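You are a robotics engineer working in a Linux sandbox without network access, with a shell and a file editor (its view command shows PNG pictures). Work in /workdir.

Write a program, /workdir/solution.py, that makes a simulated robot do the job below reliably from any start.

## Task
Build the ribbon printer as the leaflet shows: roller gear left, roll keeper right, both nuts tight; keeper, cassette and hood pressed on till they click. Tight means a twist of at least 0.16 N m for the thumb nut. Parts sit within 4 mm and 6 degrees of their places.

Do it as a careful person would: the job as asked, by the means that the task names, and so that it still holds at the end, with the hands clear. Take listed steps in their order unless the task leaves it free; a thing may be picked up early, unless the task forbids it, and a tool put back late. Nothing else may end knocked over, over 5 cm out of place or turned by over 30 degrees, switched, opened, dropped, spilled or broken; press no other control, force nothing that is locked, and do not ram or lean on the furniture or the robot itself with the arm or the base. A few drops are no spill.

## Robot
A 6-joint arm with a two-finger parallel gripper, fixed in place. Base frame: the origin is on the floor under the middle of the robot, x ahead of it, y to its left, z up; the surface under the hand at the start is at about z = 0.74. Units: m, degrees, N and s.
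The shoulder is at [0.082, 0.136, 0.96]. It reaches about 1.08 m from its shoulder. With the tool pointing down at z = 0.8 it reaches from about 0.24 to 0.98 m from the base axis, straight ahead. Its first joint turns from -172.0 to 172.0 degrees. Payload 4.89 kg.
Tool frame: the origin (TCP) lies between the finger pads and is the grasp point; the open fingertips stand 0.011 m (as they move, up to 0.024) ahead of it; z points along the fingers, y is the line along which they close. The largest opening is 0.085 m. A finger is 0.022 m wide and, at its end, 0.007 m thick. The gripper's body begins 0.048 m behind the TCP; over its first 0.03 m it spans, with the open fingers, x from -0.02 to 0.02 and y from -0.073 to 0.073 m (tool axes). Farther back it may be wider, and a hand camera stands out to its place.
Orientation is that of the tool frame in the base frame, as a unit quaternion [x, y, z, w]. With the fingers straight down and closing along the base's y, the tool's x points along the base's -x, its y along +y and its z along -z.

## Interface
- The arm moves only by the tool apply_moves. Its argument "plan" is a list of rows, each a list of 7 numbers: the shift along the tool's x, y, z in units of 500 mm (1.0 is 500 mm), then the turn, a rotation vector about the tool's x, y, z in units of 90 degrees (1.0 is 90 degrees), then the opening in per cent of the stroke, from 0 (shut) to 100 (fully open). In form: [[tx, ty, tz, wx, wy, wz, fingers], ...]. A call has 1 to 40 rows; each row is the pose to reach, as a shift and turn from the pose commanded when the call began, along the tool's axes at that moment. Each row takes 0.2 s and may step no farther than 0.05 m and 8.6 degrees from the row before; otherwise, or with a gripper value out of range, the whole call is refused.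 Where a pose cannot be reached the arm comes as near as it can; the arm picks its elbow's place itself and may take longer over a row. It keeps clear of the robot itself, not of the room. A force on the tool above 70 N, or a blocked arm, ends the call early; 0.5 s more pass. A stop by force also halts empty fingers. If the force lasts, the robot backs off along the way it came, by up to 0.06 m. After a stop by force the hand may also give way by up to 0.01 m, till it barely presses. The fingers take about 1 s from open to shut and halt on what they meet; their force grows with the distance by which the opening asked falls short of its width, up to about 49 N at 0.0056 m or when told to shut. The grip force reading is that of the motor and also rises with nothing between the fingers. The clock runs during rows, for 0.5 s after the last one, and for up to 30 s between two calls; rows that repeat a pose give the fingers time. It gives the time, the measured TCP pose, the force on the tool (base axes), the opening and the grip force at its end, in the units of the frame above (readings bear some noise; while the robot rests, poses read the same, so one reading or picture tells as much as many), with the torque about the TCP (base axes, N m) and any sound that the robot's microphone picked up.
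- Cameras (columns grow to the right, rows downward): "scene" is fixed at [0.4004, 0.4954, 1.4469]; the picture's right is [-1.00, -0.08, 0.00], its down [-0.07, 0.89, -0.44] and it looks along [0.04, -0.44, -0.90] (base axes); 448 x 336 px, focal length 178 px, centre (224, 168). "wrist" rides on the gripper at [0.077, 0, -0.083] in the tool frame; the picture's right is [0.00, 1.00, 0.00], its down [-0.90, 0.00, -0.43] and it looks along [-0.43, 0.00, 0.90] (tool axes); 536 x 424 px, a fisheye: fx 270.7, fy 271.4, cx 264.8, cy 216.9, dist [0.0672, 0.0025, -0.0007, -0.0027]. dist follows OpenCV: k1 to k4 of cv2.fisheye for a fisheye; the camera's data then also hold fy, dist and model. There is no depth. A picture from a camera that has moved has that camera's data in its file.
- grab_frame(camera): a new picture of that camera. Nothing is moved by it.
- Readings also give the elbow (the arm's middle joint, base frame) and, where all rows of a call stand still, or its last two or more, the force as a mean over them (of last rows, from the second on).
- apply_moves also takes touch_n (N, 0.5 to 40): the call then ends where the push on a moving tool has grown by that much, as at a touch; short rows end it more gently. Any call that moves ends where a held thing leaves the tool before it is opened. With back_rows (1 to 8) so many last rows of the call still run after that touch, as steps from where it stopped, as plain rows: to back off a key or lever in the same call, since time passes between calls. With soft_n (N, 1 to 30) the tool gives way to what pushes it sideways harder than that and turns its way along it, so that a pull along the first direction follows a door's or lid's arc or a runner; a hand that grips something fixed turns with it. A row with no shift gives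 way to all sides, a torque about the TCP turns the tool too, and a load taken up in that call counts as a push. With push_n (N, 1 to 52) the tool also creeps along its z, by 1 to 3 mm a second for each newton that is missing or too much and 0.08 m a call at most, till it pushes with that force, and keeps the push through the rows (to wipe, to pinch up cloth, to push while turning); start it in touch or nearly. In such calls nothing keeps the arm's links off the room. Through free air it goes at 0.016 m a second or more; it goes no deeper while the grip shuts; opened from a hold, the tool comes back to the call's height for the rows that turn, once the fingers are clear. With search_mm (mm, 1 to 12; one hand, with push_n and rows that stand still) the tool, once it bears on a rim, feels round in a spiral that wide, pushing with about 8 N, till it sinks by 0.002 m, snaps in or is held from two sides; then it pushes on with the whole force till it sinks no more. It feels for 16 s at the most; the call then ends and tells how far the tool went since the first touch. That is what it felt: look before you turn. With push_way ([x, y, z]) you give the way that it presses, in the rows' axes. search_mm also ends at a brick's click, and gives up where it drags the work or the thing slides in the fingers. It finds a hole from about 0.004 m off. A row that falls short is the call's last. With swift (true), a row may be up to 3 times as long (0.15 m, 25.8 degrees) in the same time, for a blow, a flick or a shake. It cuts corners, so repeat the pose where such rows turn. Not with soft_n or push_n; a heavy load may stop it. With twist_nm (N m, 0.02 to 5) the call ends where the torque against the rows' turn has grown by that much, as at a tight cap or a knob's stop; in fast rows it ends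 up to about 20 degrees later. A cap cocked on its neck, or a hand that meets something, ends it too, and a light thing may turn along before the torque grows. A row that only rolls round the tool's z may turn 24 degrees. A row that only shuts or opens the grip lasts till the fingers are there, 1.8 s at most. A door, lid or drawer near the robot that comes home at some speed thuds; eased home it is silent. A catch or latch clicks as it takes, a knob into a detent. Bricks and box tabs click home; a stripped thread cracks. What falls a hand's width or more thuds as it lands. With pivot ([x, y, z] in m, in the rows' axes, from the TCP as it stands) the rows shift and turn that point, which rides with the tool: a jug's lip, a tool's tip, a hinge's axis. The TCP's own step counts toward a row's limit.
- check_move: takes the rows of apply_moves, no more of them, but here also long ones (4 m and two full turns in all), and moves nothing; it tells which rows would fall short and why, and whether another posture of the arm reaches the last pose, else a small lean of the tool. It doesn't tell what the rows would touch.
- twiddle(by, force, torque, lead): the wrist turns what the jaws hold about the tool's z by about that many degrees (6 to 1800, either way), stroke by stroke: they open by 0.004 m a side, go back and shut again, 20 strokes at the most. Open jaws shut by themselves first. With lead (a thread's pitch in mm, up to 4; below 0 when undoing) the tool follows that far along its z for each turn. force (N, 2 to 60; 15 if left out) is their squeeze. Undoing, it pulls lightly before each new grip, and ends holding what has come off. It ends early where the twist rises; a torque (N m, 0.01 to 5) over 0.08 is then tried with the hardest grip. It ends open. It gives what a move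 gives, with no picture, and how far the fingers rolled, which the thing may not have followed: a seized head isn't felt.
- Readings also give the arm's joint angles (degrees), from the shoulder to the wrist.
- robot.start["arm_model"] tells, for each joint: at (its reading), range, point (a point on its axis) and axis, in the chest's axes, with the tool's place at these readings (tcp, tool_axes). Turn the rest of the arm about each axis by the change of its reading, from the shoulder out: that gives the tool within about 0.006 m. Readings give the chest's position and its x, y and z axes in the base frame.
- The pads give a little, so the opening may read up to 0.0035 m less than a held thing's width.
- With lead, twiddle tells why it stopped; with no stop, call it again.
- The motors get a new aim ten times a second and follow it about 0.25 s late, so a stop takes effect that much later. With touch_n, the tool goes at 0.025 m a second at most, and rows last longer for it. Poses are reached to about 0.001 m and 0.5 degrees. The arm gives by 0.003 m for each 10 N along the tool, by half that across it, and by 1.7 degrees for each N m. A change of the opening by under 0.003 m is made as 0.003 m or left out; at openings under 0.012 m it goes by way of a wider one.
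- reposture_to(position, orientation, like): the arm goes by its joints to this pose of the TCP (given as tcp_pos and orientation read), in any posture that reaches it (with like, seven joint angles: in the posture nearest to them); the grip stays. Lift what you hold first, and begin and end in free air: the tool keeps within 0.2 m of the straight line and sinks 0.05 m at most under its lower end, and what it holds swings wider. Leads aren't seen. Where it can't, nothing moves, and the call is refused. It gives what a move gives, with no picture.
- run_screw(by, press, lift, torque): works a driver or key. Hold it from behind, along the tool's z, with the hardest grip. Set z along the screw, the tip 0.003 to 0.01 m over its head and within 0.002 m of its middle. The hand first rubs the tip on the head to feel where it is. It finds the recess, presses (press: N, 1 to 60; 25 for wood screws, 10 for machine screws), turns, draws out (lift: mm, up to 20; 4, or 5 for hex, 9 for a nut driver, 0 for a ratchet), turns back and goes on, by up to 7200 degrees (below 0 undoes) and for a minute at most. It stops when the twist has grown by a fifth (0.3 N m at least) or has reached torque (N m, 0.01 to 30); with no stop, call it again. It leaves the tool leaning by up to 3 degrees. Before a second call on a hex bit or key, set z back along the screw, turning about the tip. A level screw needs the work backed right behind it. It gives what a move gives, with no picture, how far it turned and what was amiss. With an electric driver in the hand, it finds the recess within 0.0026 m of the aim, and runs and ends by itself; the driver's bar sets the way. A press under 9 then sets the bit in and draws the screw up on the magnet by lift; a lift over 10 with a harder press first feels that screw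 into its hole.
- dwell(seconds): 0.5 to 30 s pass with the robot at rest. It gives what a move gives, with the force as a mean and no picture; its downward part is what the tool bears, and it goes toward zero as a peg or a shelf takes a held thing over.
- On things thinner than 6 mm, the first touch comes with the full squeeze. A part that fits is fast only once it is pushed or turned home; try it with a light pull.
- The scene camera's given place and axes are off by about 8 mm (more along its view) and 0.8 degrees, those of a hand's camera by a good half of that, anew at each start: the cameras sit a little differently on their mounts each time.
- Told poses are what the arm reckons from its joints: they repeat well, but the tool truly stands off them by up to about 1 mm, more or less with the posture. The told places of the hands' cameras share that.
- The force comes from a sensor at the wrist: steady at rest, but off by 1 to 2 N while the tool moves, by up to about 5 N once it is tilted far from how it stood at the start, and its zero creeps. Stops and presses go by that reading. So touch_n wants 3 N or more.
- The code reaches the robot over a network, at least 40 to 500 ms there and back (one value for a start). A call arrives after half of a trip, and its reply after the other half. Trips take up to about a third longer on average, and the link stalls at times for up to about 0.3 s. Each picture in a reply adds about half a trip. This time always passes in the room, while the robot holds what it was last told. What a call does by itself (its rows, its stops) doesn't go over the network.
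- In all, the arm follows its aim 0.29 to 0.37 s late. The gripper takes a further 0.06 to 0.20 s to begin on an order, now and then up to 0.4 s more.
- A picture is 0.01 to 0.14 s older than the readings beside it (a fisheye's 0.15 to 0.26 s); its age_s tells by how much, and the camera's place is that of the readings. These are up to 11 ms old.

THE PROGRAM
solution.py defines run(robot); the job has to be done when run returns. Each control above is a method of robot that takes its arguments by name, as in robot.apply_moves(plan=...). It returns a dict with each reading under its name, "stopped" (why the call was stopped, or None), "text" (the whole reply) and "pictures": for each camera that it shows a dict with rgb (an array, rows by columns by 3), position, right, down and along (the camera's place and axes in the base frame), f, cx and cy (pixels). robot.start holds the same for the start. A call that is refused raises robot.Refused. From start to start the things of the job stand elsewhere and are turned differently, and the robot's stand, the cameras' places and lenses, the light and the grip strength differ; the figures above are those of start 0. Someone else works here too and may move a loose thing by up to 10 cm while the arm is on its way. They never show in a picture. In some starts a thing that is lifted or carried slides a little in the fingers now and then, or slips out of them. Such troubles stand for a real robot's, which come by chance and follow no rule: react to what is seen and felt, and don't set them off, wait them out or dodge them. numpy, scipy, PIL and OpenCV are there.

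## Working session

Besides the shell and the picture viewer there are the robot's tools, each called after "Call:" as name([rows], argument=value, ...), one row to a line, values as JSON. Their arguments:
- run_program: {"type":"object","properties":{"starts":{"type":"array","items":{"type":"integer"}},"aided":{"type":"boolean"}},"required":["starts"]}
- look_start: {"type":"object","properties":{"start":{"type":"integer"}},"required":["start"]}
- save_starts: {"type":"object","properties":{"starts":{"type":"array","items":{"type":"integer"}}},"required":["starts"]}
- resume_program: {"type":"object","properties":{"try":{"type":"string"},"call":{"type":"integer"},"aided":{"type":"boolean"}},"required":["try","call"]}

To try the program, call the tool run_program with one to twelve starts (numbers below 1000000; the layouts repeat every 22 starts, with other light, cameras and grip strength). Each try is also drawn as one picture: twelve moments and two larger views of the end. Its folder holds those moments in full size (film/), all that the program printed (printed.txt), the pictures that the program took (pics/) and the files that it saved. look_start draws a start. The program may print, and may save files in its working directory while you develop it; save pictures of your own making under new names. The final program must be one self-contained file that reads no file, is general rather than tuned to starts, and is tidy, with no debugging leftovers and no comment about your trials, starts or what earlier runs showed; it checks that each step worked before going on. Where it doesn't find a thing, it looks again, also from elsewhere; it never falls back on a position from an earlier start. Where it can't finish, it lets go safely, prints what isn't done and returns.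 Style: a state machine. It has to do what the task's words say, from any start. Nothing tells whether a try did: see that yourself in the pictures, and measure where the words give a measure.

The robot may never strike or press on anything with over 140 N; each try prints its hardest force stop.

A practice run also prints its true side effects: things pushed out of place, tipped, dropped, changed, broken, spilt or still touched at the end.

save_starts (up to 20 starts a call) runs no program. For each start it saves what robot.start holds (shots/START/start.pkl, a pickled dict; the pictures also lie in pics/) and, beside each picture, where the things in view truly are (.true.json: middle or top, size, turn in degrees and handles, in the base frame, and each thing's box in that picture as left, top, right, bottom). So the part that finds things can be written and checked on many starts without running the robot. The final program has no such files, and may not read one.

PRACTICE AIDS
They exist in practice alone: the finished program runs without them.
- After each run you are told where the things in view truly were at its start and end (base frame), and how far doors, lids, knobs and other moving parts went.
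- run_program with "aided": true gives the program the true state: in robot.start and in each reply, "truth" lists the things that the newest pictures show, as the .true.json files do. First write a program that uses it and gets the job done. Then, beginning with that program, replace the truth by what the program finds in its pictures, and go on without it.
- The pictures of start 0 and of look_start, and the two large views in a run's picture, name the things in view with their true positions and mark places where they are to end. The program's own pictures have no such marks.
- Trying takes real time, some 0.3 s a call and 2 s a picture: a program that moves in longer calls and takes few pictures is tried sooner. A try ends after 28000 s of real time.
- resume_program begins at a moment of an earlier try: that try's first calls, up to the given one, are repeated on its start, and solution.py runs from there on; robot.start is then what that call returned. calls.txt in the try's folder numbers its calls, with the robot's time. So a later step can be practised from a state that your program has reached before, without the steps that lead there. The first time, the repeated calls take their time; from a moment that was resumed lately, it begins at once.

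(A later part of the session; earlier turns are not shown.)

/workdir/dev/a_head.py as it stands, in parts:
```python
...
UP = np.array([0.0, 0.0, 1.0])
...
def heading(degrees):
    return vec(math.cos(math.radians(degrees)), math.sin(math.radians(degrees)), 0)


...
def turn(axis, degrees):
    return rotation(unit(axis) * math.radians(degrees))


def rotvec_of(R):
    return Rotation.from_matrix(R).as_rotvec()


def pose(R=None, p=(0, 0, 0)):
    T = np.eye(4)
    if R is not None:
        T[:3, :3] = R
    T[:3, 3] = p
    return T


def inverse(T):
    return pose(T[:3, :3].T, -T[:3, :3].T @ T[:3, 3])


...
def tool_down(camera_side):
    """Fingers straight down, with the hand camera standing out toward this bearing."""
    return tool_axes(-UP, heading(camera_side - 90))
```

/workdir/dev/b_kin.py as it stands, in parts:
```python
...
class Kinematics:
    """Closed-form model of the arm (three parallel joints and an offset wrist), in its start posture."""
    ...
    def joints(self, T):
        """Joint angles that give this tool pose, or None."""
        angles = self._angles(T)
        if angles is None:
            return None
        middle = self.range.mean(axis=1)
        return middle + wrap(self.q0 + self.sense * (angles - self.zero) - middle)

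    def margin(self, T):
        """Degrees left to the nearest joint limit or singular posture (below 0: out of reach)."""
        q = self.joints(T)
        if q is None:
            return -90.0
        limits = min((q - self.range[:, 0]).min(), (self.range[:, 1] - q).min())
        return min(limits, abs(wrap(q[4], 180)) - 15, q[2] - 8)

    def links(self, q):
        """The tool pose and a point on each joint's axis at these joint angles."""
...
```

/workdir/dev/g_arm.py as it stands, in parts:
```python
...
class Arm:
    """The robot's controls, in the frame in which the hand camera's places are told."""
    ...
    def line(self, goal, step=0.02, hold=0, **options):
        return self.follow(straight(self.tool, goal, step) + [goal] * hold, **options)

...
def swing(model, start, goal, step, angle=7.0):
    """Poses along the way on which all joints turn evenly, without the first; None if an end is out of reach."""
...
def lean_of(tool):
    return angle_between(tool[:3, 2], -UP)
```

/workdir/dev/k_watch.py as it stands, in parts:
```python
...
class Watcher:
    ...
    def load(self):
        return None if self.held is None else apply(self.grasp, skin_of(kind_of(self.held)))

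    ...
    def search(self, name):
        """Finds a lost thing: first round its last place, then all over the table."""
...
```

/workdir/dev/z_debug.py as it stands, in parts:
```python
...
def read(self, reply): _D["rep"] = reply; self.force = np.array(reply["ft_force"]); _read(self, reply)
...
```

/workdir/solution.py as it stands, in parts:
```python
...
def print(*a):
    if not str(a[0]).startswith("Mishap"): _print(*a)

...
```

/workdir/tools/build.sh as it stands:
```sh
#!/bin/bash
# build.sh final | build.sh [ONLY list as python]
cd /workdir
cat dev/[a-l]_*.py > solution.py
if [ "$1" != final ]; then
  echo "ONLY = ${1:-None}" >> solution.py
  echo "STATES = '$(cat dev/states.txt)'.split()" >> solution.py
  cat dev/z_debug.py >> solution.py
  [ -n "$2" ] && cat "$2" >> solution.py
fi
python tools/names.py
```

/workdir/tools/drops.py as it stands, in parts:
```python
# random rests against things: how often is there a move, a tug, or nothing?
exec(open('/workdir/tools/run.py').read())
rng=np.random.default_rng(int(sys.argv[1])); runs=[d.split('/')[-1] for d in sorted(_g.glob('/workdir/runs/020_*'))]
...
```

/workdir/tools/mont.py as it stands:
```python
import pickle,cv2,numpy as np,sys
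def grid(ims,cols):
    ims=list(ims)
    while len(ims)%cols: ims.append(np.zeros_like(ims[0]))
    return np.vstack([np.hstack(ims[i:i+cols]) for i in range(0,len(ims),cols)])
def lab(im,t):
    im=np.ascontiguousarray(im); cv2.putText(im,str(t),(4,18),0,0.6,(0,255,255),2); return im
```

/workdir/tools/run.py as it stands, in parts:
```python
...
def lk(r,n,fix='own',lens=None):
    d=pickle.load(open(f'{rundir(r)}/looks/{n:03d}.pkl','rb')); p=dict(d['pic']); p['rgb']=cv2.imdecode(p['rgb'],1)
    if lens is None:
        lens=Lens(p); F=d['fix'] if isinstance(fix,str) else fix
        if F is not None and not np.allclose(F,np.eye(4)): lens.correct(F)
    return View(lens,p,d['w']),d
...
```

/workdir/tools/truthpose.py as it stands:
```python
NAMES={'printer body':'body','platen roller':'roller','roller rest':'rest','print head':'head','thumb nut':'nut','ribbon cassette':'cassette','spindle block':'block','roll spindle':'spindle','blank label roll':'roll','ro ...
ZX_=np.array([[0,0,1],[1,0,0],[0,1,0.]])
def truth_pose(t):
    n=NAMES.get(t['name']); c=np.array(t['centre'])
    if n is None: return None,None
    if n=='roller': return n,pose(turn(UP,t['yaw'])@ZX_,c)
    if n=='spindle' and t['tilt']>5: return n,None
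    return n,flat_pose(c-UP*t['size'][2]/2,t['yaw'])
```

View /workdir/out/a.png

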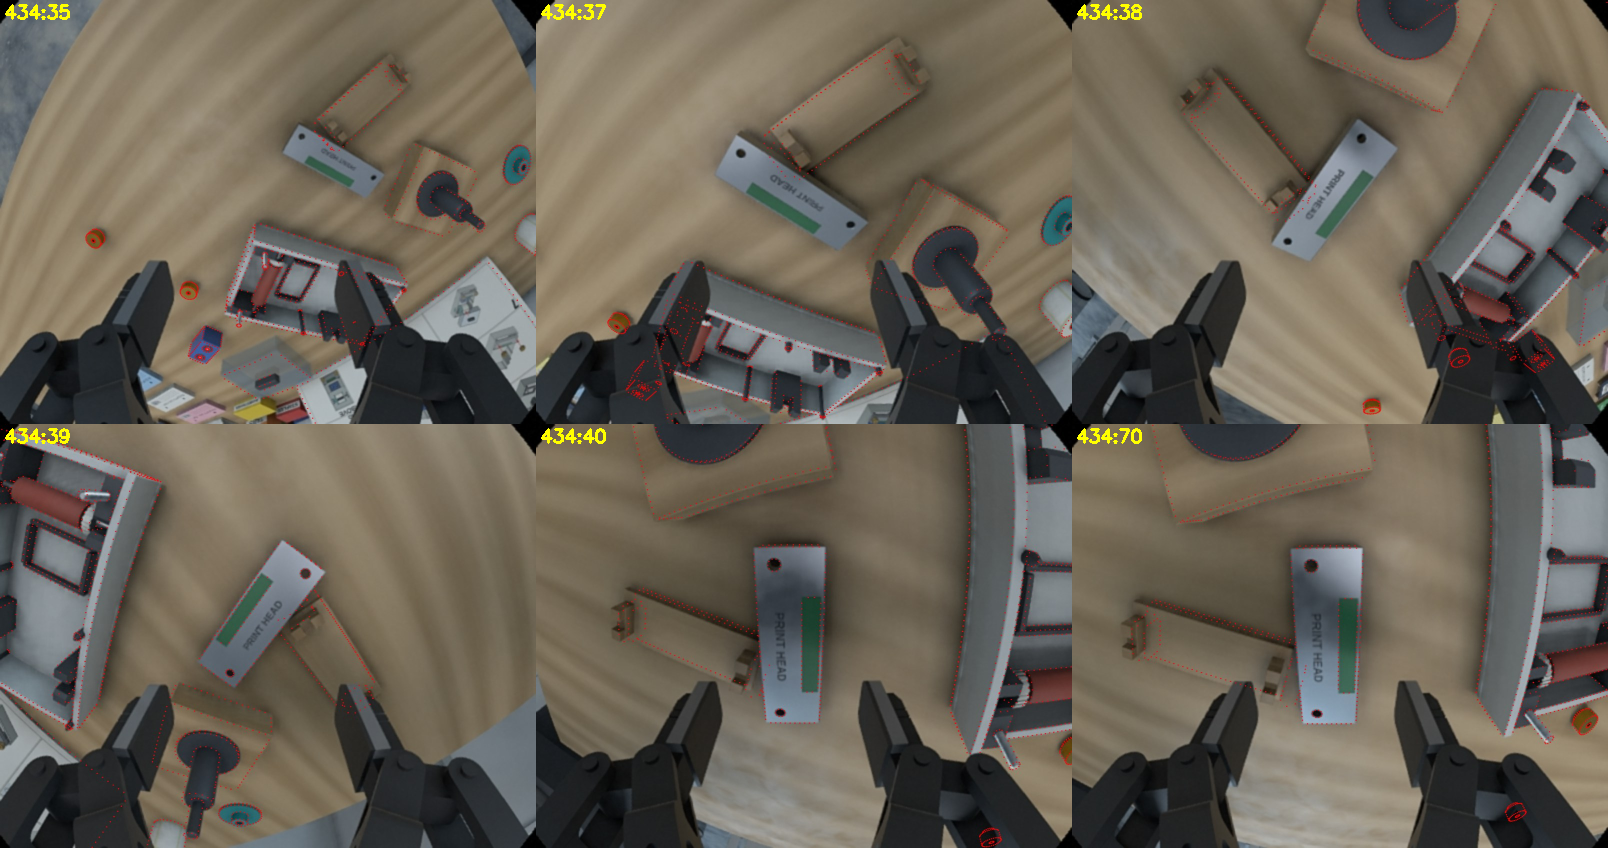

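```bash
cd /workdir && grep -l "out of reach" runs/*/log.txt | wc -l; ls -d runs/*/ | wc -l; for f in $(grep -l "out of reach" runs/*/log.txt); do echo $f $(grep -c "out of reach" $f) $(grep -o "row [0-9]*: [a-z' ]*" $f | grep -v "the held\|it sank\|the force" | sed 's/row [0-9]*: //' | sort | uniq -c | tr '\n' ';'); done; cat dev/b_kin.py; grep -h "pop" runs/*/log.txt | cut -c1-200 | head -20; grep -l "'pop'" runs/*/log.txt
```

```text
4
143
runs/026_start322/log.txt 1 9 ; 1 the arm would meet the robot's body;
runs/034_start432/log.txt 38 3 ; 1 joint ; 37 the arm would meet the robot's body;
runs/034_start433/log.txt 1 7 ; 1 the arm would meet the robot's body;
runs/034_start437/log.txt 4 12 ; 4 the arm would meet the robot's body;


# ---------------------------------------------------------------- the arm

class Kinematics:
    """Closed-form model of the arm (three parallel joints and an offset wrist), in its start posture."""

    def __init__(self, start):
        model = start["arm_model"]
        chest = pose(np.array(start["chest axes"]).T, start["chest position"])
        self.used = [i for i, a in enumerate(model["axis"]) if np.linalg.norm(a) > 0.5]
        self.q0 = np.array(model["at"])[self.used]
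        self.range = np.array(model["range"])[self.used]
        self.points = apply(chest, model["point"])[self.used]
        self.axes = np.array([unit(chest[:3, :3] @ model["axis"][i]) for i in self.used])
        self.tool0 = chest @ pose(Rotation.from_matrix(np.array(model["tool_axes"]).T).as_matrix(), model["tcp"])
        self.base = self.points[0]
        side = self.axes[1]
        out = np.cross(side, UP)
        plane = np.array([[(p - self.base) @ out, p[2]] for p in self.points])
        self.shoulder = plane[1]
        self.upper = np.linalg.norm(plane[2] - plane[1])
        self.fore = np.linalg.norm(plane[3] - plane[2])
        self.hand = (self.tool0[:3, 3] - self.points[4]) @ self.tool0[:3, 2]
        wrist = self.tool0[:3, 3] - self.hand * self.tool0[:3, 2]
        self.offset = (wrist - self.base) @ side
        self.link = (wrist - self.points[3]) @ unit(np.cross(self.tool0[:3, 2], side))
        self.zero = self._angles(self.tool0)
        self.sense = np.sign([self.axes[0] @ UP, 1, self.axes[2] @ side, self.axes[3] @ side,
                              self.axes[4] @ np.cross(side, self.tool0[:3, 2]), self.axes[5] @ self.tool0[:3, 2]])

    def _angles(self, T):
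        z = T[:3, 2]
        wrist = T[:3, 3] - self.hand * z
        arm = wrist - self.base
        radius = math.hypot(arm[0], arm[1])
        if radius < abs(self.offset) + 0.08:
            return None
        pan = bearing(arm) - math.degrees(math.asin(self.offset / radius))
        out, side = heading(pan), heading(pan + 90)
        link = unit(np.cross(z, side))
        joint = wrist - self.link * link
        d = vec((joint - self.base) @ out, joint[2]) - self.shoulder
        bend = (d @ d - self.upper ** 2 - self.fore ** 2) / (2 * self.upper * self.fore)
        if abs(bend) >= 1:
            return None
        elbow = math.acos(bend)
        lift = math.atan2(d[0], d[1]) - math.atan2(self.fore * math.sin(elbow), self.upper + self.fore * bend)
        pitch = math.atan2(link @ out, link[2]) - lift - elbow
        roll = math.atan2(np.cross(link, T[:3, 0]) @ z, link @ T[:3, 0])
        return vec(pan, *np.degrees([lift, elbow, pitch]), angle_between(side, z), math.degrees(roll))

    def joints(self, T):
        """Joint angles that give this tool pose, or None."""
        angles = self._angles(T)
        if angles is None:
            return None
        middle = self.range.mean(axis=1)
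        return middle + wrap(self.q0 + self.sense * (angles - self.zero) - middle)

    def margin(self, T):
        """Degrees left to the nearest joint limit or singular posture (below 0: out of reach)."""
        q = self.joints(T)
        if q is None:
            return -90.0
        limits = min((q - self.range[:, 0]).min(), (self.range[:, 1] - q).min())
        return min(limits, abs(wrap(q[4], 180)) - 15, q[2] - 8)

    def links(self, q):
        """The tool pose and a point on each joint's axis at these joint angles."""
        T, points = np.eye(4), []
        for axis, point, change in zip(self.axes, self.points, q - self.q0):
            points.append(apply(T, point))
            R = turn(axis, change)
            T = T @ pose(R, point - R @ point)
        return T @ self.tool0, np.array(points)
   1431s apply 5 {'push_n': 2, 'push_way': '[0.00 -0.00 1.00]'} d [-0.3 0.5 0.4] z38.9 F [-0.1 -1.2 3.7] M [0.11 -0.15 -0.02] w55.9/37  ['pop'] 
runs/034_start437/log.txt
```

View /workdir/runs/034_start432/film.png

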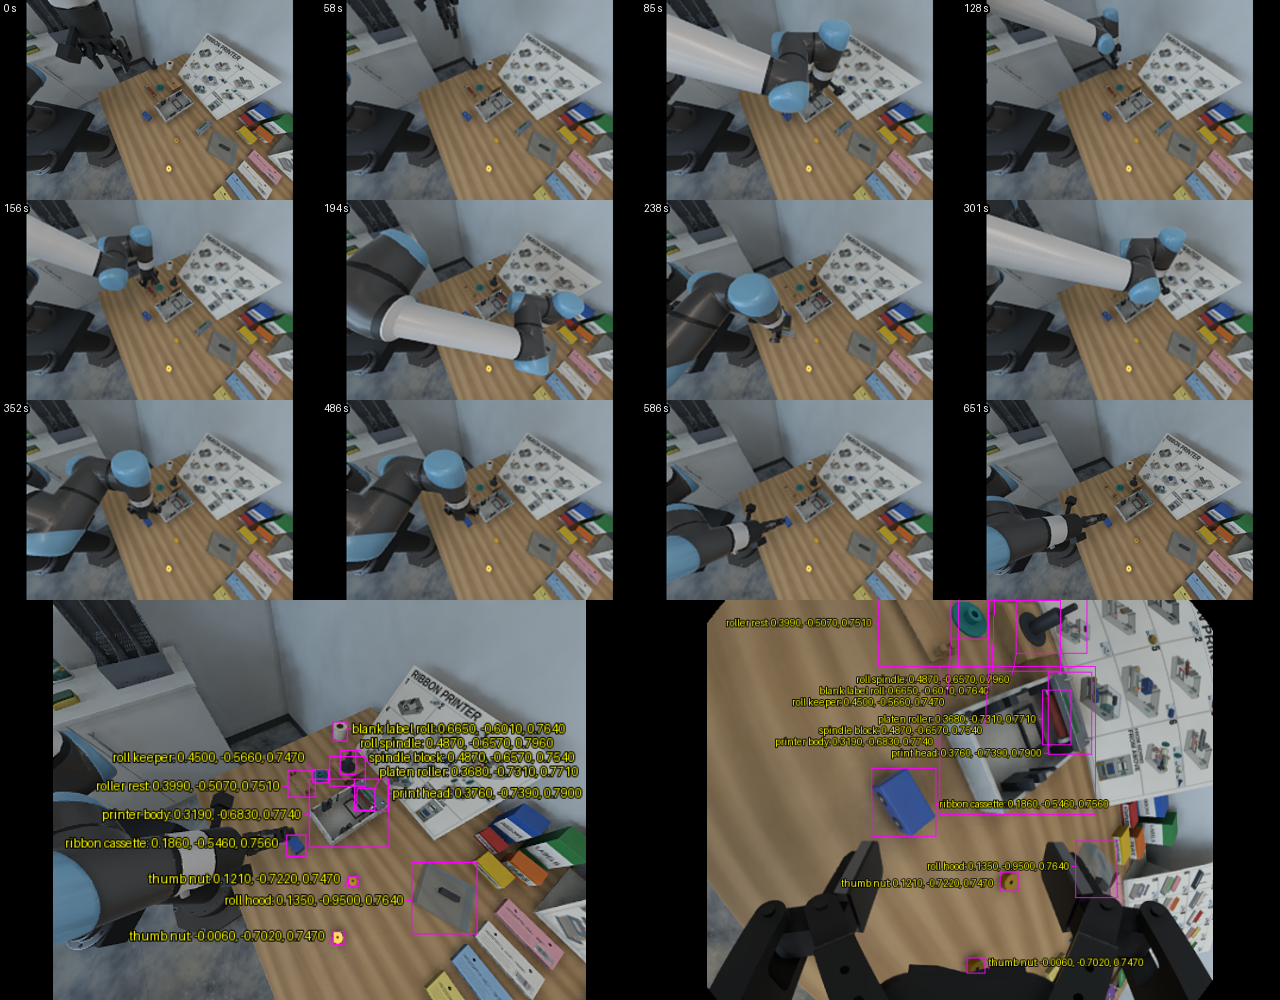

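```bash
cd /workdir && cat dev/a_head.py dev/b_kin.py dev/c_solid.py dev/d_parts.py dev/e_view.py dev/g_arm.py > solution.py && cat >> solution.py <<'EOF'

import pickle
def run(robot):
    arm = Arm(robot); m = arm.model; rng = np.random.default_rng(int(arm.lens.focal[0]*1000)); out = []
    while len(out) < 260:
        a = rng.uniform(-110, 110); r = rng.uniform(0.38, 0.68); z = rng.uniform(0.76, 0.92)
        R = turn(heading(rng.uniform(0, 360)), rng.uniform(0, 70)) @ tool_down(rng.uniform(0, 360))
        T = pose(R, m.base * (1, 1, 0) + heading(a) * r + UP * z)
        if m.margin(T) < 5 or abs(T[2, 1]) > 0.55: continue
        path = swing(m, arm.tool, T, 0.06, 10)
        path = [path[int(i)] for i in np.unique(np.linspace(0, len(path) - 1, 20).round())]
        rows = [np.r_[D[:3, 3] / 0.5, np.degrees(rotvec_of(D[:3, :3])) / 90, 80].tolist() for D in [inverse(arm.tool) @ P for P in path]]
        try: rep = robot.check_move(plan=rows)
        except robot.Refused as e: rep = {"text": "REFUSED " + str(e)}
        if len(out) < 2: print({k: v for k, v in rep.items() if k != 'pictures'})
        out.append((path, rep["text"]))
    pickle.dump((out, {k: v for k, v in robot.start.items() if k not in ("pictures",)}), open("probe.pkl", "wb"))
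EOF
```

```text
(no output)
```

Call:
run_program(starts=[432,0,433], aided=true)

```text
start 432: the program ran to its end; ended at 36 s after 260 calls; force stops 0; side effects: none; picture: runs/035_start432/film.png
truly, at the start (base frame, m): printer body middle [0.319, -0.683, 0.774], turned 45.0 degrees; roll spindle middle [0.622, -0.483, 0.792], turned -2.0 degrees; blank label roll middle [0.665, -0.601, 0.764], turned 91.0 degrees; platen roller middle [0.399, -0.507, 0.759], turned -130.0 degrees; print head middle [0.222, -0.869, 0.745], turned -42.0 degrees; roll keeper middle [0.45, -0.566, 0.747], turned 52.0 degrees; ribbon cassette middle [0.217, -0.534, 0.756], turned -120.0 degrees; roll hood middle [0.135, -0.95, 0.764], turned -109.0 degrees; thumb nut middle [0.121, -0.722, 0.747], turned -26.0 degrees; thumb nut middle [-0.006, -0.702, 0.747], turned 53.0 degrees; roller rest middle [0.4, -0.507, 0.751], turned -130.0 degrees; spindle block middle [0.488, -0.658, 0.754], turned -135.0 degrees
truly, at the end (base frame, m): printer body middle [0.319, -0.683, 0.774], turned 45.0 degrees; roll spindle middle [0.622, -0.483, 0.792], turned -2.0 degrees; blank label roll middle [0.665, -0.601, 0.764], turned 91.0 degrees; platen roller middle [0.399, -0.507, 0.759], turned -130.0 degrees; print head middle [0.222, -0.869, 0.745], turned -42.0 degrees; roll keeper middle [0.45, -0.566, 0.747], turned 52.0 degrees; ribbon cassette middle [0.217, -0.534, 0.756], turned -120.0 degrees; roll hood middle [0.135, -0.95, 0.764], turned -109.0 degrees; thumb nut middle [0.121, -0.722, 0.747], turned -26.0 degrees; thumb nut middle [-0.006, -0.702, 0.747], turned 53.0 degrees; roller rest middle [0.4, -0.507, 0.751], turned -130.0 degrees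; spindle block middle [0.488, -0.658, 0.754], turned -135.0 degrees
 [0.135, -0.95, 0.764], 'size': [0.12, 0.109, 0.049], 'yaw': -109.0, 'tilt': 0, 'foot_top_z': [0.74, 0.789]}, {'name': 'thumb nut', 'centre': [0.121, -0.722, 0.747], 'size': [0.023, 0.023, 0.015], 'yaw': -26.0, 'tilt': 0, 'foot_top_z': [0.74, 0.755]}, {'name': 'thumb nut', 'centre': [-0.006, -0.702, 0.747], 'size': [0.023, 0.023, 0.015], 'yaw': 53.0, 'tilt': 0, 'foot_top_z': [0.74, 0.755]}, {'name': 'roller rest', 'centre': [0.4, -0.507, 0.751], 'size': [0.108, 0.04, 0.022], 'yaw': -130.0, 'tilt': 0, 'foot_top_z': [0.74, 0.762]}, {'name': 'spindle block', 'centre': [0.488, -0.658, 0.754], 'size': [0.09, 0.09, 0.028], 'yaw': -135.0, 'tilt': 0, 'foot_top_z': [0.74, 0.768]}]}
{'stopped': None, 'text': 'every row is in reach', 'every row is in reach': '', 'truth': [{'name': 'printer body', 'centre': [0.319, -0.683, 0.774], 'size': [0.12, 0.21, 0.068], 'yaw': 45.0, 'tilt': 0, 'foot_top_z': [0.74, 0.808]}, {'name': 'roll spindle', 'centre': [0.622, -0.483, 0.792], 'size': [0.058, 0.058, 0.104], 'yaw': -2.0, 'tilt': 0, 'foot_top_z': [0.74, 0.844]}, {'name': 'blank label roll', 'centre': [0.665, -0.601, 0.764], 'size': [0.054, 0.054, 0.049], 'yaw': 91.0, 'tilt': 0, 'foot_top_z': [0.74, 0.789]}, {'name': 'platen roller', 'centre': [0.399, -0.507, 0.759], 'size': [0.104, 0.019, 0.019], 'yaw': -130.0, 'tilt': 9, 'foot_top_z': [0.748, 0.77]}, {'name': 'print head', 'centre': [0.222, -0.869, 0.745], 'size': [0.112, 0.036, 0.011], 'yaw': -42.0, 'tilt': 0, 'foot_top_z': [0.74, 0.751]}, {'name': 'roll keeper', 'centre': [0.45, -0.566, 0.747], 'size': [0.058, 0.058, 0.014], 'yaw': 52.0, 'tilt': 0, 'foot_top_z': [0.74, 0.754]}, {'name': 'ribbon cassette', 'centre': [0.217, -0.534, 0.756], 'size': [0.056, 0.032, 0.032], 'yaw':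 -120.0, 'tilt': 0, 'foot_top_z': [0.74, 0.772]}, {'name': 'roll hood', 'centre': [0.135, -0.95, 0.764], 'size': [0.12, 0.109, 0.049], 'yaw': -109.0, 'tilt': 0, 'foot_top_z': [0.74, 0.789]}, {'name': 'thumb nut', 'centre': [0.121, -0.722, 0.747], 'size': [0.023, 0.023, 0.015], 'yaw': -26.0, 'tilt': 0, 'foot_top_z': [0.74, 0.755]}, {'name': 'thumb nut', 'centre': [-0.006, -0.702, 0.747], 'size': [0.023, 0.023, 0.015], 'yaw': 53.0, 'tilt': 0, 'foot_top_z': [0.74, 0.755]}, {'name': 'roller rest', 'centre': [0.4, -0.507, 0.751], 'size': [0.108, 0.04, 0.022], 'yaw': -130.0, 'tilt': 0, 'foot_top_z': [0.74, 0.762]}, {'name': 'spindle block', 'centre': [0.488, -0.658, 0.754], 'size': [0.09, 0.09, 0.028], 'yaw': -135.0, 'tilt': 0, 'foot_top_z': [0.74, 0.768]}]}

start 0: the program ran to its end; ended at 22 s after 260 calls; force stops 0; side effects: none; picture: runs/035_start0/film.png
truly, at the start (base frame, m): printer body middle [0.805, 0.257, 0.774], turned -47.0 degrees; roll spindle middle [0.592, 0.354, 0.76], turned 136.0 degrees; blank label roll middle [0.684, 0.552, 0.764], turned -153.0 degrees; platen roller middle [0.594, 0.274, 0.759], turned -69.0 degrees; print head middle [0.66, 0.14, 0.745], turned -100.0 degrees; roll keeper middle [0.56, 0.495, 0.747], turned -99.0 degrees; ribbon cassette middle [0.687, 0.316, 0.756], turned 73.0 degrees; roll hood middle [0.981, 0.115, 0.764], turned -87.0 degrees; thumb nut middle [0.822, 0.053, 0.747], turned -63.0 degrees; thumb nut middle [0.719, -0.046, 0.747], turned -93.0 degrees; roller rest middle [0.595, 0.274, 0.751], turned -69.0 degrees
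truly, at the end (base frame, m): printer body middle [0.805, 0.257, 0.774], turned -47.0 degrees; roll spindle middle [0.592, 0.354, 0.76], turned 136.0 degrees; blank label roll middle [0.684, 0.552, 0.764], turned -153.0 degrees; platen roller middle [0.594, 0.274, 0.759], turned -69.0 degrees; print head middle [0.66, 0.14, 0.745], turned -100.0 degrees; roll keeper middle [0.56, 0.495, 0.747], turned -99.0 degrees; ribbon cassette middle [0.687, 0.316, 0.756], turned 73.0 degrees; roll hood middle [0.981, 0.115, 0.764], turned -87.0 degrees; thumb nut middle [0.822, 0.053, 0.747], turned -63.0 degrees; thumb nut middle [0.719, -0.046, 0.747], turned -93.0 degrees; roller rest middle [0.595, 0.274, 0.751], turned -69.0 degrees
', 'centre': [0.56, 0.495, 0.747], 'size': [0.058, 0.058, 0.014], 'yaw': -99.0, 'tilt': 0, 'foot_top_z': [0.74, 0.754]}, {'name': 'ribbon cassette', 'centre': [0.687, 0.316, 0.756], 'size': [0.056, 0.032, 0.032], 'yaw': 73.0, 'tilt': 0, 'foot_top_z': [0.74, 0.772]}, {'name': 'roll hood', 'centre': [0.981, 0.115, 0.764], 'size': [0.12, 0.109, 0.049], 'yaw': -87.0, 'tilt': 0, 'foot_top_z': [0.74, 0.789]}, {'name': 'thumb nut', 'centre': [0.822, 0.053, 0.747], 'size': [0.023, 0.023, 0.015], 'yaw': -63.0, 'tilt': 0, 'foot_top_z': [0.74, 0.755]}, {'name': 'thumb nut', 'centre': [0.719, -0.046, 0.747], 'size': [0.023, 0.023, 0.015], 'yaw': -93.0, 'tilt': 0, 'foot_top_z': [0.74, 0.755]}, {'name': 'roller rest', 'centre': [0.595, 0.274, 0.751], 'size': [0.108, 0.04, 0.022], 'yaw': -69.0, 'tilt': 0, 'foot_top_z': [0.74, 0.762]}]}
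{'stopped': None, 'text': 'every row is in reach', 'every row is in reach': '', 'truth': [{'name': 'printer body', 'centre': [0.805, 0.257, 0.774], 'size': [0.12, 0.21, 0.068], 'yaw': -47.0, 'tilt': 0, 'foot_top_z': [0.74, 0.808]}, {'name': 'roll spindle', 'centre': [0.592, 0.354, 0.76], 'size': [0.058, 0.058, 0.104], 'yaw': 136.0, 'tilt': 107, 'foot_top_z': [0.707, 0.812]}, {'name': 'blank label roll', 'centre': [0.684, 0.552, 0.764], 'size': [0.054, 0.054, 0.049], 'yaw': -153.0, 'tilt': 0, 'foot_top_z': [0.74, 0.789]}, {'name': 'platen roller', 'centre': [0.594, 0.274, 0.759], 'size': [0.104, 0.019, 0.019], 'yaw': -69.0, 'tilt': 9, 'foot_top_z': [0.748, 0.77]}, {'name': 'print head', 'centre': [0.66, 0.14, 0.745], 'size': [0.112, 0.036, 0.011], 'yaw': -100.0, 'tilt': 0, 'foot_top_z': [0.74, 0.751]}, {'name': 'roll keeper', 'centre': [0.56, 0.495, 0.747], 'size': [0.058, 0.058, 0.014], 'yaw': -99.0, 'tilt': 0, 'foot_top_z': [0.74, 0.754]}, {'name': 'ribbon cassette', 'centre': [0.687, 0.316, 0.756], 'size': [0.056, 0.032, 0.032], 'yaw': 73.0, 'tilt': 0, 'foot_top_z': [0.74, 0.772]}, {'name': 'roll hood', 'centre': [0.981, 0.115, 0.764], 'size': [0.12, 0.109, 0.049], 'yaw': -87.0, 'tilt': 0, 'foot_top_z': [0.74, 0.789]}, {'name': 'thumb nut', 'centre': [0.822, 0.053, 0.747], 'size': [0.023, 0.023, 0.015], 'yaw': -63.0, 'tilt': 0, 'foot_top_z': [0.74, 0.755]}, {'name': 'thumb nut', 'centre': [0.719, -0.046, 0.747], 'size': [0.023, 0.023, 0.015], 'yaw': -93.0, 'tilt': 0, 'foot_top_z': [0.74, 0.755]}, {'name': 'roller rest', 'centre': [0.595, 0.274, 0.751], 'size': [0.108, 0.04, 0.022], 'yaw': -69.0, 'tilt': 0, 'foot_top_z': [0.74, 0.762]}]}

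start 433: the program ran to its end; ended at 17 s after 260 calls; force stops 0; side effects: none; picture: runs/035_start433/film.png
truly, at the start (base frame, m): printer body middle [0.557, 0.508, 0.774], turned 5.0 degrees; roll spindle middle [0.284, 0.715, 0.792], turned 41.0 degrees; blank label roll middle [0.33, 0.584, 0.764], turned -96.0 degrees; platen roller middle [0.408, 0.39, 0.759], turned 12.0 degrees; print head middle [0.59, 0.303, 0.745], turned -55.0 degrees; roll keeper middle [0.308, 0.491, 0.747], turned -142.0 degrees; roll hood middle [0.714, 0.421, 0.764], turned 88.0 degrees; thumb nut middle [0.694, 0.527, 0.747], turned 97.0 degrees; thumb nut middle [0.842, 0.393, 0.747], turned 89.0 degrees
truly, at the end (base frame, m): printer body middle [0.557, 0.508, 0.774], turned 5.0 degrees; roll spindle middle [0.284, 0.715, 0.792], turned 41.0 degrees; blank label roll middle [0.33, 0.584, 0.764], turned -96.0 degrees; platen roller middle [0.408, 0.39, 0.759], turned 12.0 degrees; print head middle [0.59, 0.303, 0.745], turned -55.0 degrees; roll keeper middle [0.308, 0.491, 0.747], turned -142.0 degrees; roll hood middle [0.714, 0.421, 0.764], turned 88.0 degrees; thumb nut middle [0.694, 0.527, 0.747], turned 97.0 degrees; thumb nut middle [0.842, 0.393, 0.747], turned 89.0 degrees
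': 'roll spindle', 'centre': [0.284, 0.715, 0.792], 'size': [0.058, 0.058, 0.104], 'yaw': 41.0, 'tilt': 0, 'foot_top_z': [0.74, 0.844]}, {'name': 'blank label roll', 'centre': [0.33, 0.584, 0.764], 'size': [0.054, 0.054, 0.049], 'yaw': -96.0, 'tilt': 0, 'foot_top_z': [0.74, 0.789]}, {'name': 'platen roller', 'centre': [0.408, 0.39, 0.759], 'size': [0.104, 0.019, 0.019], 'yaw': 12.0, 'tilt': 9, 'foot_top_z': [0.748, 0.77]}, {'name': 'print head', 'centre': [0.59, 0.303, 0.745], 'size': [0.112, 0.036, 0.011], 'yaw': -55.0, 'tilt': 0, 'foot_top_z': [0.74, 0.751]}, {'name': 'roll keeper', 'centre': [0.308, 0.491, 0.747], 'size': [0.058, 0.058, 0.014], 'yaw': -142.0, 'tilt': 0, 'foot_top_z': [0.74, 0.754]}, {'name': 'roll hood', 'centre': [0.714, 0.421, 0.764], 'size': [0.12, 0.109, 0.049], 'yaw': 88.0, 'tilt': 0, 'foot_top_z': [0.74, 0.789]}, {'name': 'thumb nut', 'centre': [0.694, 0.527, 0.747], 'size': [0.023, 0.023, 0.015], 'yaw': 97.0, 'tilt': 0, 'foot_top_z': [0.74, 0.755]}, {'name': 'thumb nut', 'centre': [0.842, 0.393, 0.747], 'size': [0.023, 0.023, 0.015], 'yaw': 89.0, 'tilt': 0, 'foot_top_z': [0.74, 0.755]}]}
{'stopped': None, 'text': 'every row is in reach', 'every row is in reach': '', 'truth': [{'name': 'printer body', 'centre': [0.557, 0.508, 0.774], 'size': [0.12, 0.21, 0.068], 'yaw': 5.0, 'tilt': 0, 'foot_top_z': [0.74, 0.808]}, {'name': 'roll spindle', 'centre': [0.284, 0.715, 0.792], 'size': [0.058, 0.058, 0.104], 'yaw': 41.0, 'tilt': 0, 'foot_top_z': [0.74, 0.844]}, {'name': 'blank label roll', 'centre': [0.33, 0.584, 0.764], 'size': [0.054, 0.054, 0.049], 'yaw': -96.0, 'tilt': 0, 'foot_top_z': [0.74, 0.789]}, {'name': 'platen roller', 'centre': [0.408, 0.39, 0.759], 'size': [0.104, 0.019, 0.019], 'yaw': 12.0, 'tilt': 9, 'foot_top_z': [0.748, 0.77]}, {'name':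 'print head', 'centre': [0.59, 0.303, 0.745], 'size': [0.112, 0.036, 0.011], 'yaw': -55.0, 'tilt': 0, 'foot_top_z': [0.74, 0.751]}, {'name': 'roll keeper', 'centre': [0.308, 0.491, 0.747], 'size': [0.058, 0.058, 0.014], 'yaw': -142.0, 'tilt': 0, 'foot_top_z': [0.74, 0.754]}, {'name': 'roll hood', 'centre': [0.714, 0.421, 0.764], 'size': [0.12, 0.109, 0.049], 'yaw': 88.0, 'tilt': 0, 'foot_top_z': [0.74, 0.789]}, {'name': 'thumb nut', 'centre': [0.694, 0.527, 0.747], 'size': [0.023, 0.023, 0.015], 'yaw': 97.0, 'tilt': 0, 'foot_top_z': [0.74, 0.755]}, {'name': 'thumb nut', 'centre': [0.842, 0.393, 0.747], 'size': [0.023, 0.023, 0.015], 'yaw': 89.0, 'tilt': 0, 'foot_top_z': [0.74, 0.755]}]}
```

```bash
cd /workdir && tools/build.sh final; cat > /tmp/p.py <<'EOF'
exec(open('/workdir/tools/run.py').read())
D=[]
for s in (432,0,433):
    out,st=pickle.load(open(f'runs/035_start{s}/probe.pkl','rb')); m=Kinematics(st)
    print(s,'base',m.base,'range',m.range.tolist(),collections.Counter(re.sub(r'[\d.,]+','',t)[:90] for _,t in out).most_common(4))
    shown=0
    for path,t in out:
        if 'every row' not in t and shown<2: print('   ',t[:400]); shown+=1
        bad=None
        mm=re.search(r'rows? (\d+)',t)
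        first=int(mm[1]) if mm and 'every row' not in t else 99
        for k,T in enumerate(path,1):
            if k>first: break
            q=m.joints(T)
            if q is None: continue
            P=m.links(q)[1]
            D.append((s,k==first,'body' in t,q,P-m.base*(1,1,0),T,P))
pickle.dump(D,open('/tmp/D.pkl','wb'))
for d in D:
    if d[1]: print(d[0],d[2],d[3].round(0),'j4',d[6][3].round(2),'r %.2f'%np.hypot(*d[4][3][:2]),'j5 r %.2f'%np.hypot(*d[4][4][:2]),'lean %.0f'%lean_of(d[5]))
EOF
python /tmp/p.py | head -90
```

```text
432 base [ 0.06 -0.    0.96] range [[-170.0, 170.0], [-95.0, 112.0], [2.0, 164.0], [-66.0, 273.0], [-170.0, 170.0], [-175.0, 175.0]] [('every row is in reach', 210), ("would fall short: row   (row : the arm would meet the robot's body; short by  m and  degre", 7), ('would fall short: row  (row : joint  at its end ( is at the shoulder); short by  m and  de', 7), ('would fall short: row   (row : joint  at its end ( is at the shoulder); short by  m and  d', 6)]
    would fall short: row 7, 8, 9, 10, 11 (row 7: the arm would meet the robot's body; short by 0.016 m and 2.0 degrees; no clear posture reaches the last pose from here; it does with the tool turned by [4.0, 26.0, -14.0] degrees about the base axes)
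    would fall short: row 11, 12, 13, 14, 15, 16, 17, 18, 19, 20 (row 11: the arm would meet the robot's body; short by 0.006 m and 3.0 degrees; another posture of the arm reaches the last pose)
0 base [ 0.06 -0.    0.96] range [[-170.0, 170.0], [-95.0, 112.0], [2.0, 164.0], [-66.0, 273.0], [-170.0, 170.0], [-175.0, 175.0]] [('every row is in reach', 210), ('would fall short: row  (row : joint  at its end ( is at the shoulder); short by  m and  de', 8), ("would fall short: row   (row : the arm would meet the robot's body; short by  m and  degre", 7), ('would fall short: row     (row : joint  at its end ( is at the shoulder); short by  m and ', 7)]
    would fall short: row 17, 18, 19, 20 (row 17: the arm would meet the robot's body; short by 0.041 m and 3.0 degrees; no clear posture reaches the last pose from here; it does with the tool turned by [4.0, 26.0, -14.0] degrees about the base axes)
    would fall short: row 15, 16, 17, 18, 19, 20 (row 15: the arm would meet the robot's body; short by 0.004 m and 1.0 degrees; another posture of the arm reaches the last pose)
433 base [0.06 0.   0.96] range [[-170.0, 170.0], [-95.0, 112.0], [2.0, 164.0], [-66.0, 273.0], [-170.0, 170.0], [-175.0, 175.0]] [('every row is in reach', 210), ("would fall short: row   (row : the arm would meet the robot's body; short by  m and  degre", 11), ('would fall short: row  (row : joint  at its end ( is at the shoulder); short by  m and  de', 8), ("would fall short: row  (row : the arm would meet the robot's body; short by  m and  degree", 7)]
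    would fall short: row 18, 19, 20 (row 18: the arm would meet the robot's body; short by 0.022 m and 1.0 degrees; no clear posture reaches the last pose from here; it does with the tool turned by [4.0, 26.0, -14.0] degrees about the base axes)
    would fall short: row 17, 18, 19, 20 (row 17: the arm would meet the robot's body; short by 0.006 m and 1.0 degrees; another posture of the arm reaches the last pose)
432 True [-113.   11.  137.  162.   81.  -77.] j4 [-0.05 -0.27  1.05] r 0.29 j5 r 0.32 lean 17
432 True [-115.   13.  106.   90.   71.  -22.] j4 [-0.12 -0.4   1.18] r 0.44 j5 r 0.46 lean 35
432 True [-118.    9.  128.  130.   86.  -55.] j4 [-0.09 -0.3   1.09] r 0.33 j5 r 0.36 lean 8
432 True [-119.    1.  122.  118.   71.   17.] j4 [-0.1  -0.3   1.17] r 0.34 j5 r 0.36 lean 20
432 True [ -82.   25.  130.  177.  151. -139.] j4 [ 0.11 -0.34  0.99] r 0.34 j5 r 0.37 lean 63
432 True [-117.   18.  131.  165.   76. -117.] j4 [-0.09 -0.3   1.03] r 0.33 j5 r 0.36 lean 22
432 False [  52.   23.  108.  140.   88. -134.] j4 [0.34 0.37 1.09] r 0.46 j5 r 0.48 lean 9
432 True [-112.   31.  117.  156.   64. -100.] j4 [-0.09 -0.4   0.99] r 0.43 j5 r 0.45 lean 27
432 True [-118.    4.  118.  118.   81.  -29.] j4 [-0.1  -0.32  1.18] r 0.36 j5 r 0.38 lean 9
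432 True [-110.   -0.  131.  153.   82.  -34.] j4 [-0.03 -0.28  1.13] r 0.29 j5 r 0.32 lean 23
432 True [-112.   29.   91.   99.   61. -100.] j4 [-0.14 -0.51  1.14] r 0.55 j5 r 0.56 lean 35
432 False [-83.  36. 105. 143.  84.  99.] j4 [ 0.13 -0.49  1.  ] r 0.50 j5 r 0.51 lean 6
432 False [-59.  31.  95.  88. 125. 135.] j4 [ 0.34 -0.46  1.09] r 0.54 j5 r 0.55 lean 50
432 False [-17.  44.  64.  70.  82. 162.] j4 [ 0.7  -0.18  1.15] r 0.67 j5 r 0.68 lean 39
432 False [-80.  23. 136. 165.  70. 105.] j4 [ 0.12 -0.3   0.99] r 0.30 j5 r 0.33 lean 21
432 False [   2.   46.   63.   67.  122. -169.] j4 [0.74 0.03 1.13] r 0.68 j5 r 0.69 lean 50
432 True [-115.   15.  118.  133.   89.  -92.] j4 [-0.1  -0.36  1.1 ] r 0.40 j5 r 0.42 lean 1
432 False [  47.   32.  105.  139.   88. -133.] j4 [0.39 0.37 1.03] r 0.49 j5 r 0.51 lean 3
432 True [-110.   23.  113.   95.   68.   33.] j4 [-0.09 -0.41  1.07] r 0.44 j5 r 0.46 lean 44
432 True [-110.   17.  107.  114.  105.   83.] j4 [-0.08 -0.42  1.15] r 0.45 j5 r 0.47 lean 18
432 False [  10.   39.   84.   69.  123. -158.] j4 [0.64 0.11 1.08] r 0.59 j5 r 0.61 lean 60
432 False [-79.  21. 100.  90.  83. 101.] j4 [ 0.16 -0.48  1.15] r 0.49 j5 r 0.51 lean 32
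432 False [-64.  33.  88. 101. 133. 126.] j4 [ 0.32 -0.51  1.11] r 0.57 j5 r 0.58 lean 47
432 True [-41.  35. 110. 158. 149.  55.] j4 [ 0.41 -0.3   0.98] r 0.47 j5 r 0.49 lean 60
432 False [-85.  -0. 134. 155. 103. 101.] j4 [ 0.09 -0.28  1.11] r 0.28 j5 r 0.31 lean 24
432 True [-117.    7.  128.  134.   89. -141.] j4 [-0.08 -0.3   1.11] r 0.33 j5 r 0.36 lean 1
432 False [  76.   33.  107.  152.   77. -106.] j4 [0.17 0.47 1.01] r 0.48 j5 r 0.50 lean 17
432 False [  50.   16.  115.  133.   90. -147.] j4 [0.32 0.32 1.11] r 0.41 j5 r 0.43 lean 1
432 False [-85.  25. 106. 143.  74. 103.] j4 [ 0.11 -0.47  1.09] r 0.48 j5 r 0.49 lean 20
432 False [  67.   51.   58.   59.   79. -126.] j4 [0.33 0.65 1.1 ] r 0.70 j5 r 0.71 lean 51
432 True [-103.    6.  133.  142.  122.   85.] j4 [ 0.   -0.3   1.09] r 0.30 j5 r 0.33 lean 32
432 True [-115.   13.  113.  107.   91.   43.] j4 [-0.11 -0.38  1.15] r 0.41 j5 r 0.43 lean 19
432 False [-81.  27. 105. 136.  89. 117.] j4 [ 0.14 -0.48  1.07] r 0.49 j5 r 0.50 lean 4
432 False [-68.  33.  98. 130.  89. 118.] j4 [ 0.26 -0.49  1.06] r 0.53 j5 r 0.55 lean 1
432 False [-98.  15. 104. 101.  81.  89.] j4 [ 0.01 -0.45  1.18] r 0.45 j5 r 0.47 lean 21
432 False [-30.  20. 137. 168.  77. 157.] j4 [ 0.32 -0.15  1.  ] r 0.30 j5 r 0.33 lean 17
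432 True [-116.   17.  111.   94.   84. -111.] j4 [-0.13 -0.39  1.13] r 0.43 j5 r 0.45 lean 34
432 True [-116.   36.   97.  133.   92.  -36.] j4 [-0.16 -0.48  1.04] r 0.53 j5 r 0.55 lean 2
432 False [-85.  37.  77.  92.  65.  99.] j4 [ 0.12 -0.61  1.14] r 0.62 j5 r 0.63 lean 32
432 False [  58.   19.  117.  133.   90. -127.] j4 [0.28 0.35 1.08] r 0.41 j5 r 0.43 lean 3
432 True [-116.    9.  112.  114.   74. -104.] j4 [-0.11 -0.37  1.18] r 0.40 j5 r 0.42 lean 17
432 False [  64.   29.  121.  160.   79. -127.] j4 [0.23 0.37 1.  ] r 0.40 j5 r 0.43 lean 16
432 True [-112.   13.  138.  175.   73.   23.] j4 [-0.04 -0.27  1.03] r 0.28 j5 r 0.31 lean 28
432 False [-58.  49.  64.  72.  93. 130.] j4 [ 0.43 -0.58  1.08] r 0.68 j5 r 0.70 lean 41
432 True [-109.   22.   96.  105.   76.   -7.] j4 [-0.1  -0.48  1.17] r 0.51 j5 r 0.52 lean 19
432 False [ 95.   7. 138. 148. 132. -93.] j4 [0.03 0.28 1.06] r 0.28 j5 r 0.31 lean 42
432 True [-110.   22.   94.  114.   92.   35.] j4 [-0.11 -0.48  1.18] r 0.51 j5 r 0.53 lean 3
432 False [-108.   28.  108.  136.   95.   86.] j4 [-0.08 -0.45  1.05] r 0.47 j5 r 0.49 lean 5
432 False [  78.   19.  105.  102.   94. -104.] j4 [0.15 0.45 1.14] r 0.46 j5 r 0.48 lean 24
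432 True [-111.   24.  111.  132.  112.  -57.] j4 [-0.1  -0.42  1.08] r 0.45 j5 r 0.47 lean 22
0 True [-113.   18.  148.  185.   77.  -65.] j4 [-0.02 -0.21  0.98] r 0.23 j5 r 0.27 lean 23
0 True [-109.   23.  106.   88.   64.   18.] j4 [-0.09 -0.45  1.11] r 0.47 j5 r 0.49 lean 47
0 True [-117.   11.  130.  133.   86.  -49.] j4 [-0.08 -0.29  1.07] r 0.33 j5 r 0.35 lean 9
0 False [-114.    7.  127.  126.   64.   70.] j4 [-0.07 -0.3   1.11] r 0.33 j5 r 0.36 lean 27
0 True [ -78.   24.  128.  173.  147. -132.] j4 [ 0.14 -0.35  1.  ] r 0.35 j5 r 0.38 lean 60
0 True [-115.   22.  134.  174.   74. -114.] j4 [-0.07 -0.29  1.  ] r 0.32 j5 r 0.35 lean 24
0 False [  70.   27.  107.  143.   88. -117.] j4 [0.21 0.45 1.07] r 0.48 j5 r 0.49 lean 9
0 True [-112.   31.  117.  156.   64. -100.] j4 [-0.09 -0.4   0.99] r 0.43 j5 r 0.45 lean 27
0 True [-120.    5.  120.  122.   80.  -17.] j4 [-0.11 -0.31  1.15] r 0.36 j5 r 0.38 lean 11
0 True [-112.    2.  141.  172.   80.   -9.] j4 [-0.03 -0.24  1.07] r 0.25 j5 r 0.29 lean 31
0 True [-117.   34.   89.   99.   56. -103.] j4 [-0.19 -0.51  1.1 ] r 0.57 j5 r 0.58 lean 40
0 False [-83.  36. 105. 143.  84.  99.] j4 [ 0.13 -0.49  1.  ] r 0.50 j5 r 0.51 lean 6
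0 False [-49.  33.  94.  90. 125. 144.] j4 [ 0.42 -0.41  1.07] r 0.54 j5 r 0.56 lean 50
0 False [-17.  44.  64.  70.  82. 162.] j4 [ 0.7  -0.18  1.15] r 0.67 j5 r 0.68 lean 39
0 False [-80.  23. 136. 165.  70. 105.] j4 [ 0.12 -0.3   0.99] r 0.30 j5 r 0.33 lean 21
0 False [   2.   46.   63.   67.  122. -169.] j4 [0.73 0.03 1.13] r 0.68 j5 r 0.69 lean 50
0 True [-114.   18.  119.  136.   89.  -89.] j4 [-0.09 -0.37  1.08] r 0.40 j5 r 0.42 lean 1
0 False [  52.   34.  105.  140.   88. -135.] j4 [0.36 0.4  1.02] r 0.49 j5 r 0.51 lean 3
0 True [-112.   28.  114.   95.   64.   58.] j4 [-0.1  -0.41  1.03] r 0.44 j5 r 0.46 lean 52
0 False [-100.   19.  106.  115.  105.   93.] j4 [-0.01 -0.45  1.14] r 0.46 j5 r 0.48 lean 18
0 False [  17.   40.   84.   70.  123. -152.] j4 [0.63 0.18 1.07] r 0.60 j5 r 0.61 lean 61
0 False [-69.  23.  99.  91.  83. 111.] j4 [ 0.24 -0.46  1.14] r 0.50 j5 r 0.52 lean 32
0 False [-64.  33.  88. 101. 133. 126.] j4 [ 0.32 -0.51  1.11] r 0.57 j5 r 0.58 lean 47
0 True [-32.  36. 109. 158. 147.  61.] j4 [ 0.46 -0.25  0.98] r 0.47 j5 r 0.49 lean 58
0 False [-70.   3. 133. 156. 103. 115.] j4 [ 0.17 -0.28  1.1 ] r 0.30 j5 r 0.33 lean 24
0 True [-116.    9.  129.  138.   89. -142.] j4 [-0.07 -0.3   1.09] r 0.33 j5 r 0.35 lean 1
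0 False [  76.   33.  107.  152.   77. -106.] j4 [0.17 0.47 1.01] r 0.48 j5 r 0.50 lean 17
0 False [  63.   19.  113.  133.   90. -122.] j4 [0.25 0.39 1.1 ] r 0.43 j5 r 0.45 lean 1
0 False [-78.  27. 105. 144.  74. 110.] j4 [ 0.17 -0.47  1.08] r 0.48 j5 r 0.50 lean 20
0 False [  71.   51.   59.   62.   80. -115.] j4 [0.28 0.66 1.09] r 0.70 j5 r 0.71 lean 49
0 True [-99.   7. 133. 142. 122.  89.] j4 [ 0.02 -0.3   1.08] r 0.30 j5 r 0.33 lean 32
```

```bash
cd /workdir && grep -h "refused" runs/*/log.txt | sed 's/!! [0-9]*//' | sort | uniq -c; grep -h "out of reach" runs/034_start432/log.txt | grep joint | cut -c1-250; grep -B3 -A3 "out of reach" runs/026_start322/log.txt | cut -c1-220; cat > /tmp/p2.py <<'EOF'
exec(open('/workdir/tools/run.py').read())
import matplotlib; matplotlib.use('Agg'); import matplotlib.pyplot as plt
D=pickle.load(open('/tmp/D.pkl','rb'))
ok=[d for d in D if not d[1]]; bad=[d for d in D if d[1] and d[2]]
fig,ax=plt.subplots(1,3,figsize=(16,6))
for L,c,s in ((ok,'g',2),(bad,'r',14)):
    q=np.array([d[3] for d in L]); P=np.array([d[6] for d in L])
    ax[0].scatter(q[:,0],q[:,1],c=c,s=s); ax[1].scatter(q[:,3],q[:,4],c=c,s=s); ax[2].scatter(P[:,3,0],P[:,3,1],c=c,s=s)
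ax[0].set_xlim(-130,-60); ax[0].set_title('q1 q2'); ax[1].set_title('q4 q5'); ax[2].set_title('j4 xy'); [a.grid() for a in ax]
plt.tight_layout(); plt.savefig('out/a.png',dpi=80)
EOF
python /tmp/p2.py 2>&1 | tail -1
```

```text
      5      NOTE  apply_moves was refused: row 1 steps farther than a row can; nothing moved
   212s apply 6  d [0.2 -24.0 13.8] z127.5 w38.0/0   {'out of reach, approached as far as the arm can': 'row 4 (row 4: joint 3 at its end (1 is at the shoulder); short by 0.012 m and 0.0 degrees)'}
survey spindle
   4s apply 15  d [24.2 -116.8 13.2] z330.2 w85.3/0   
   look 1
   30s apply 9  d [-222.7 -2.8 -0.7] z329.7 w85.3/0   {'out of reach, approached as far as the arm can': "row 6 (row 6: the arm would meet the robot's body; short by 0.006 m and 1.0 degrees)"}
   look 2
   40s apply 15  d [435.0 91.5 -2.0] z327.5 w85.3/0   
   look 3
ModuleNotFoundError: No module named 'matplotlib'
```

```bash
cd /workdir && cat > /tmp/p2.py <<'EOF'
exec(open('/workdir/tools/run.py').read())
D=pickle.load(open('/tmp/D.pkl','rb'))
ok=[d for d in D if not d[1]]; bad=[d for d in D if d[1] and d[2]]
def plot(f,xr,yr,title):
    im=np.full((500,500,3),255,np.uint8)
    def px(x,y): return int((x-xr[0])/(xr[1]-xr[0])*500),int(500-(y-yr[0])/(yr[1]-yr[0])*500)
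    for x in np.linspace(*xr,6)[1:-1]: cv2.line(im,px(x,yr[0]),px(x,yr[1]),(200,200,200)); cv2.putText(im,'%.4g'%x,(px(x,0)[0]-15,495),0,0.45,(0,0,0))
    for y in np.linspace(*yr,6)[1:-1]: cv2.line(im,px(xr[0],y),px(xr[1],y),(200,200,200)); cv2.putText(im,'%.4g'%y,(2,px(0,y)[1]),0,0.45,(0,0,0))
    for L,c,s in ((ok,(0,160,0),1),(bad,(0,0,255),3)):
        for d in L: cv2.circle(im,px(*f(d)),s,c,-1)
    cv2.putText(im,title,(200,15),0,0.5,(0,0,0)); return im
cv2.imwrite('out/a.png',np.hstack([plot(lambda d:d[3][[0,1]],(-130,-80),(-20,80),'q1 q2'),plot(lambda d:d[3][[3,4]],(20,270),(20,170),'q4 q5'),plot(lambda d:d[6][3,:2],(-0.3,0.7),(-0.7,0.3),'j4 xy')]))
for d in bad:
    if d[3][0]>-107: print(d[0],d[3].round(0),'lean %.0f'%lean_of(d[5]),'tcp',d[5][:3,3].round(2))
v,d=lk('026_start322',2); m=Kinematics(pickle.load(open('shots/14/start.pkl','rb'))); print(m.joints(v.tool))
for n in (47,53): print(m.joints(lk('034_start432',n)[0].tool))
EOF
python /tmp/p2.py
```

```text
432 [ -82.   25.  130.  177.  151. -139.] lean 63 tcp [ 0.05 -0.49  0.91]
432 [-41.  35. 110. 158. 149.  55.] lean 60 tcp [ 0.46 -0.45  0.88]
432 [-103.    6.  133.  142.  122.   85.] lean 32 tcp [-0.02 -0.4   0.88]
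0 [ -78.   24.  128.  173.  147. -132.] lean 60 tcp [ 0.09 -0.5   0.91]
0 [-32.  36. 109. 158. 147.  61.] lean 58 tcp [ 0.53 -0.38  0.87]
0 [-99.   7. 133. 142. 122.  89.] lean 32 tcp [ 0.   -0.41  0.88]
433 [ -76.   24.  129.  174.  148. -131.] lean 61 tcp [ 0.1  -0.49  0.92]
433 [-22.  34. 111. 157. 148.  73.] lean 59 tcp [ 0.58 -0.28  0.89]
433 [-97.   6. 134. 142. 122.  93.] lean 32 tcp [ 0.02 -0.4   0.88]
[-113.005   13.125   86.081   99.357   89.561  -12.994]
[-114.063   13.002  132.694  153.793   52.217   42.237]
[-113.861   14.06   133.328  156.269   51.838   45.701]
```

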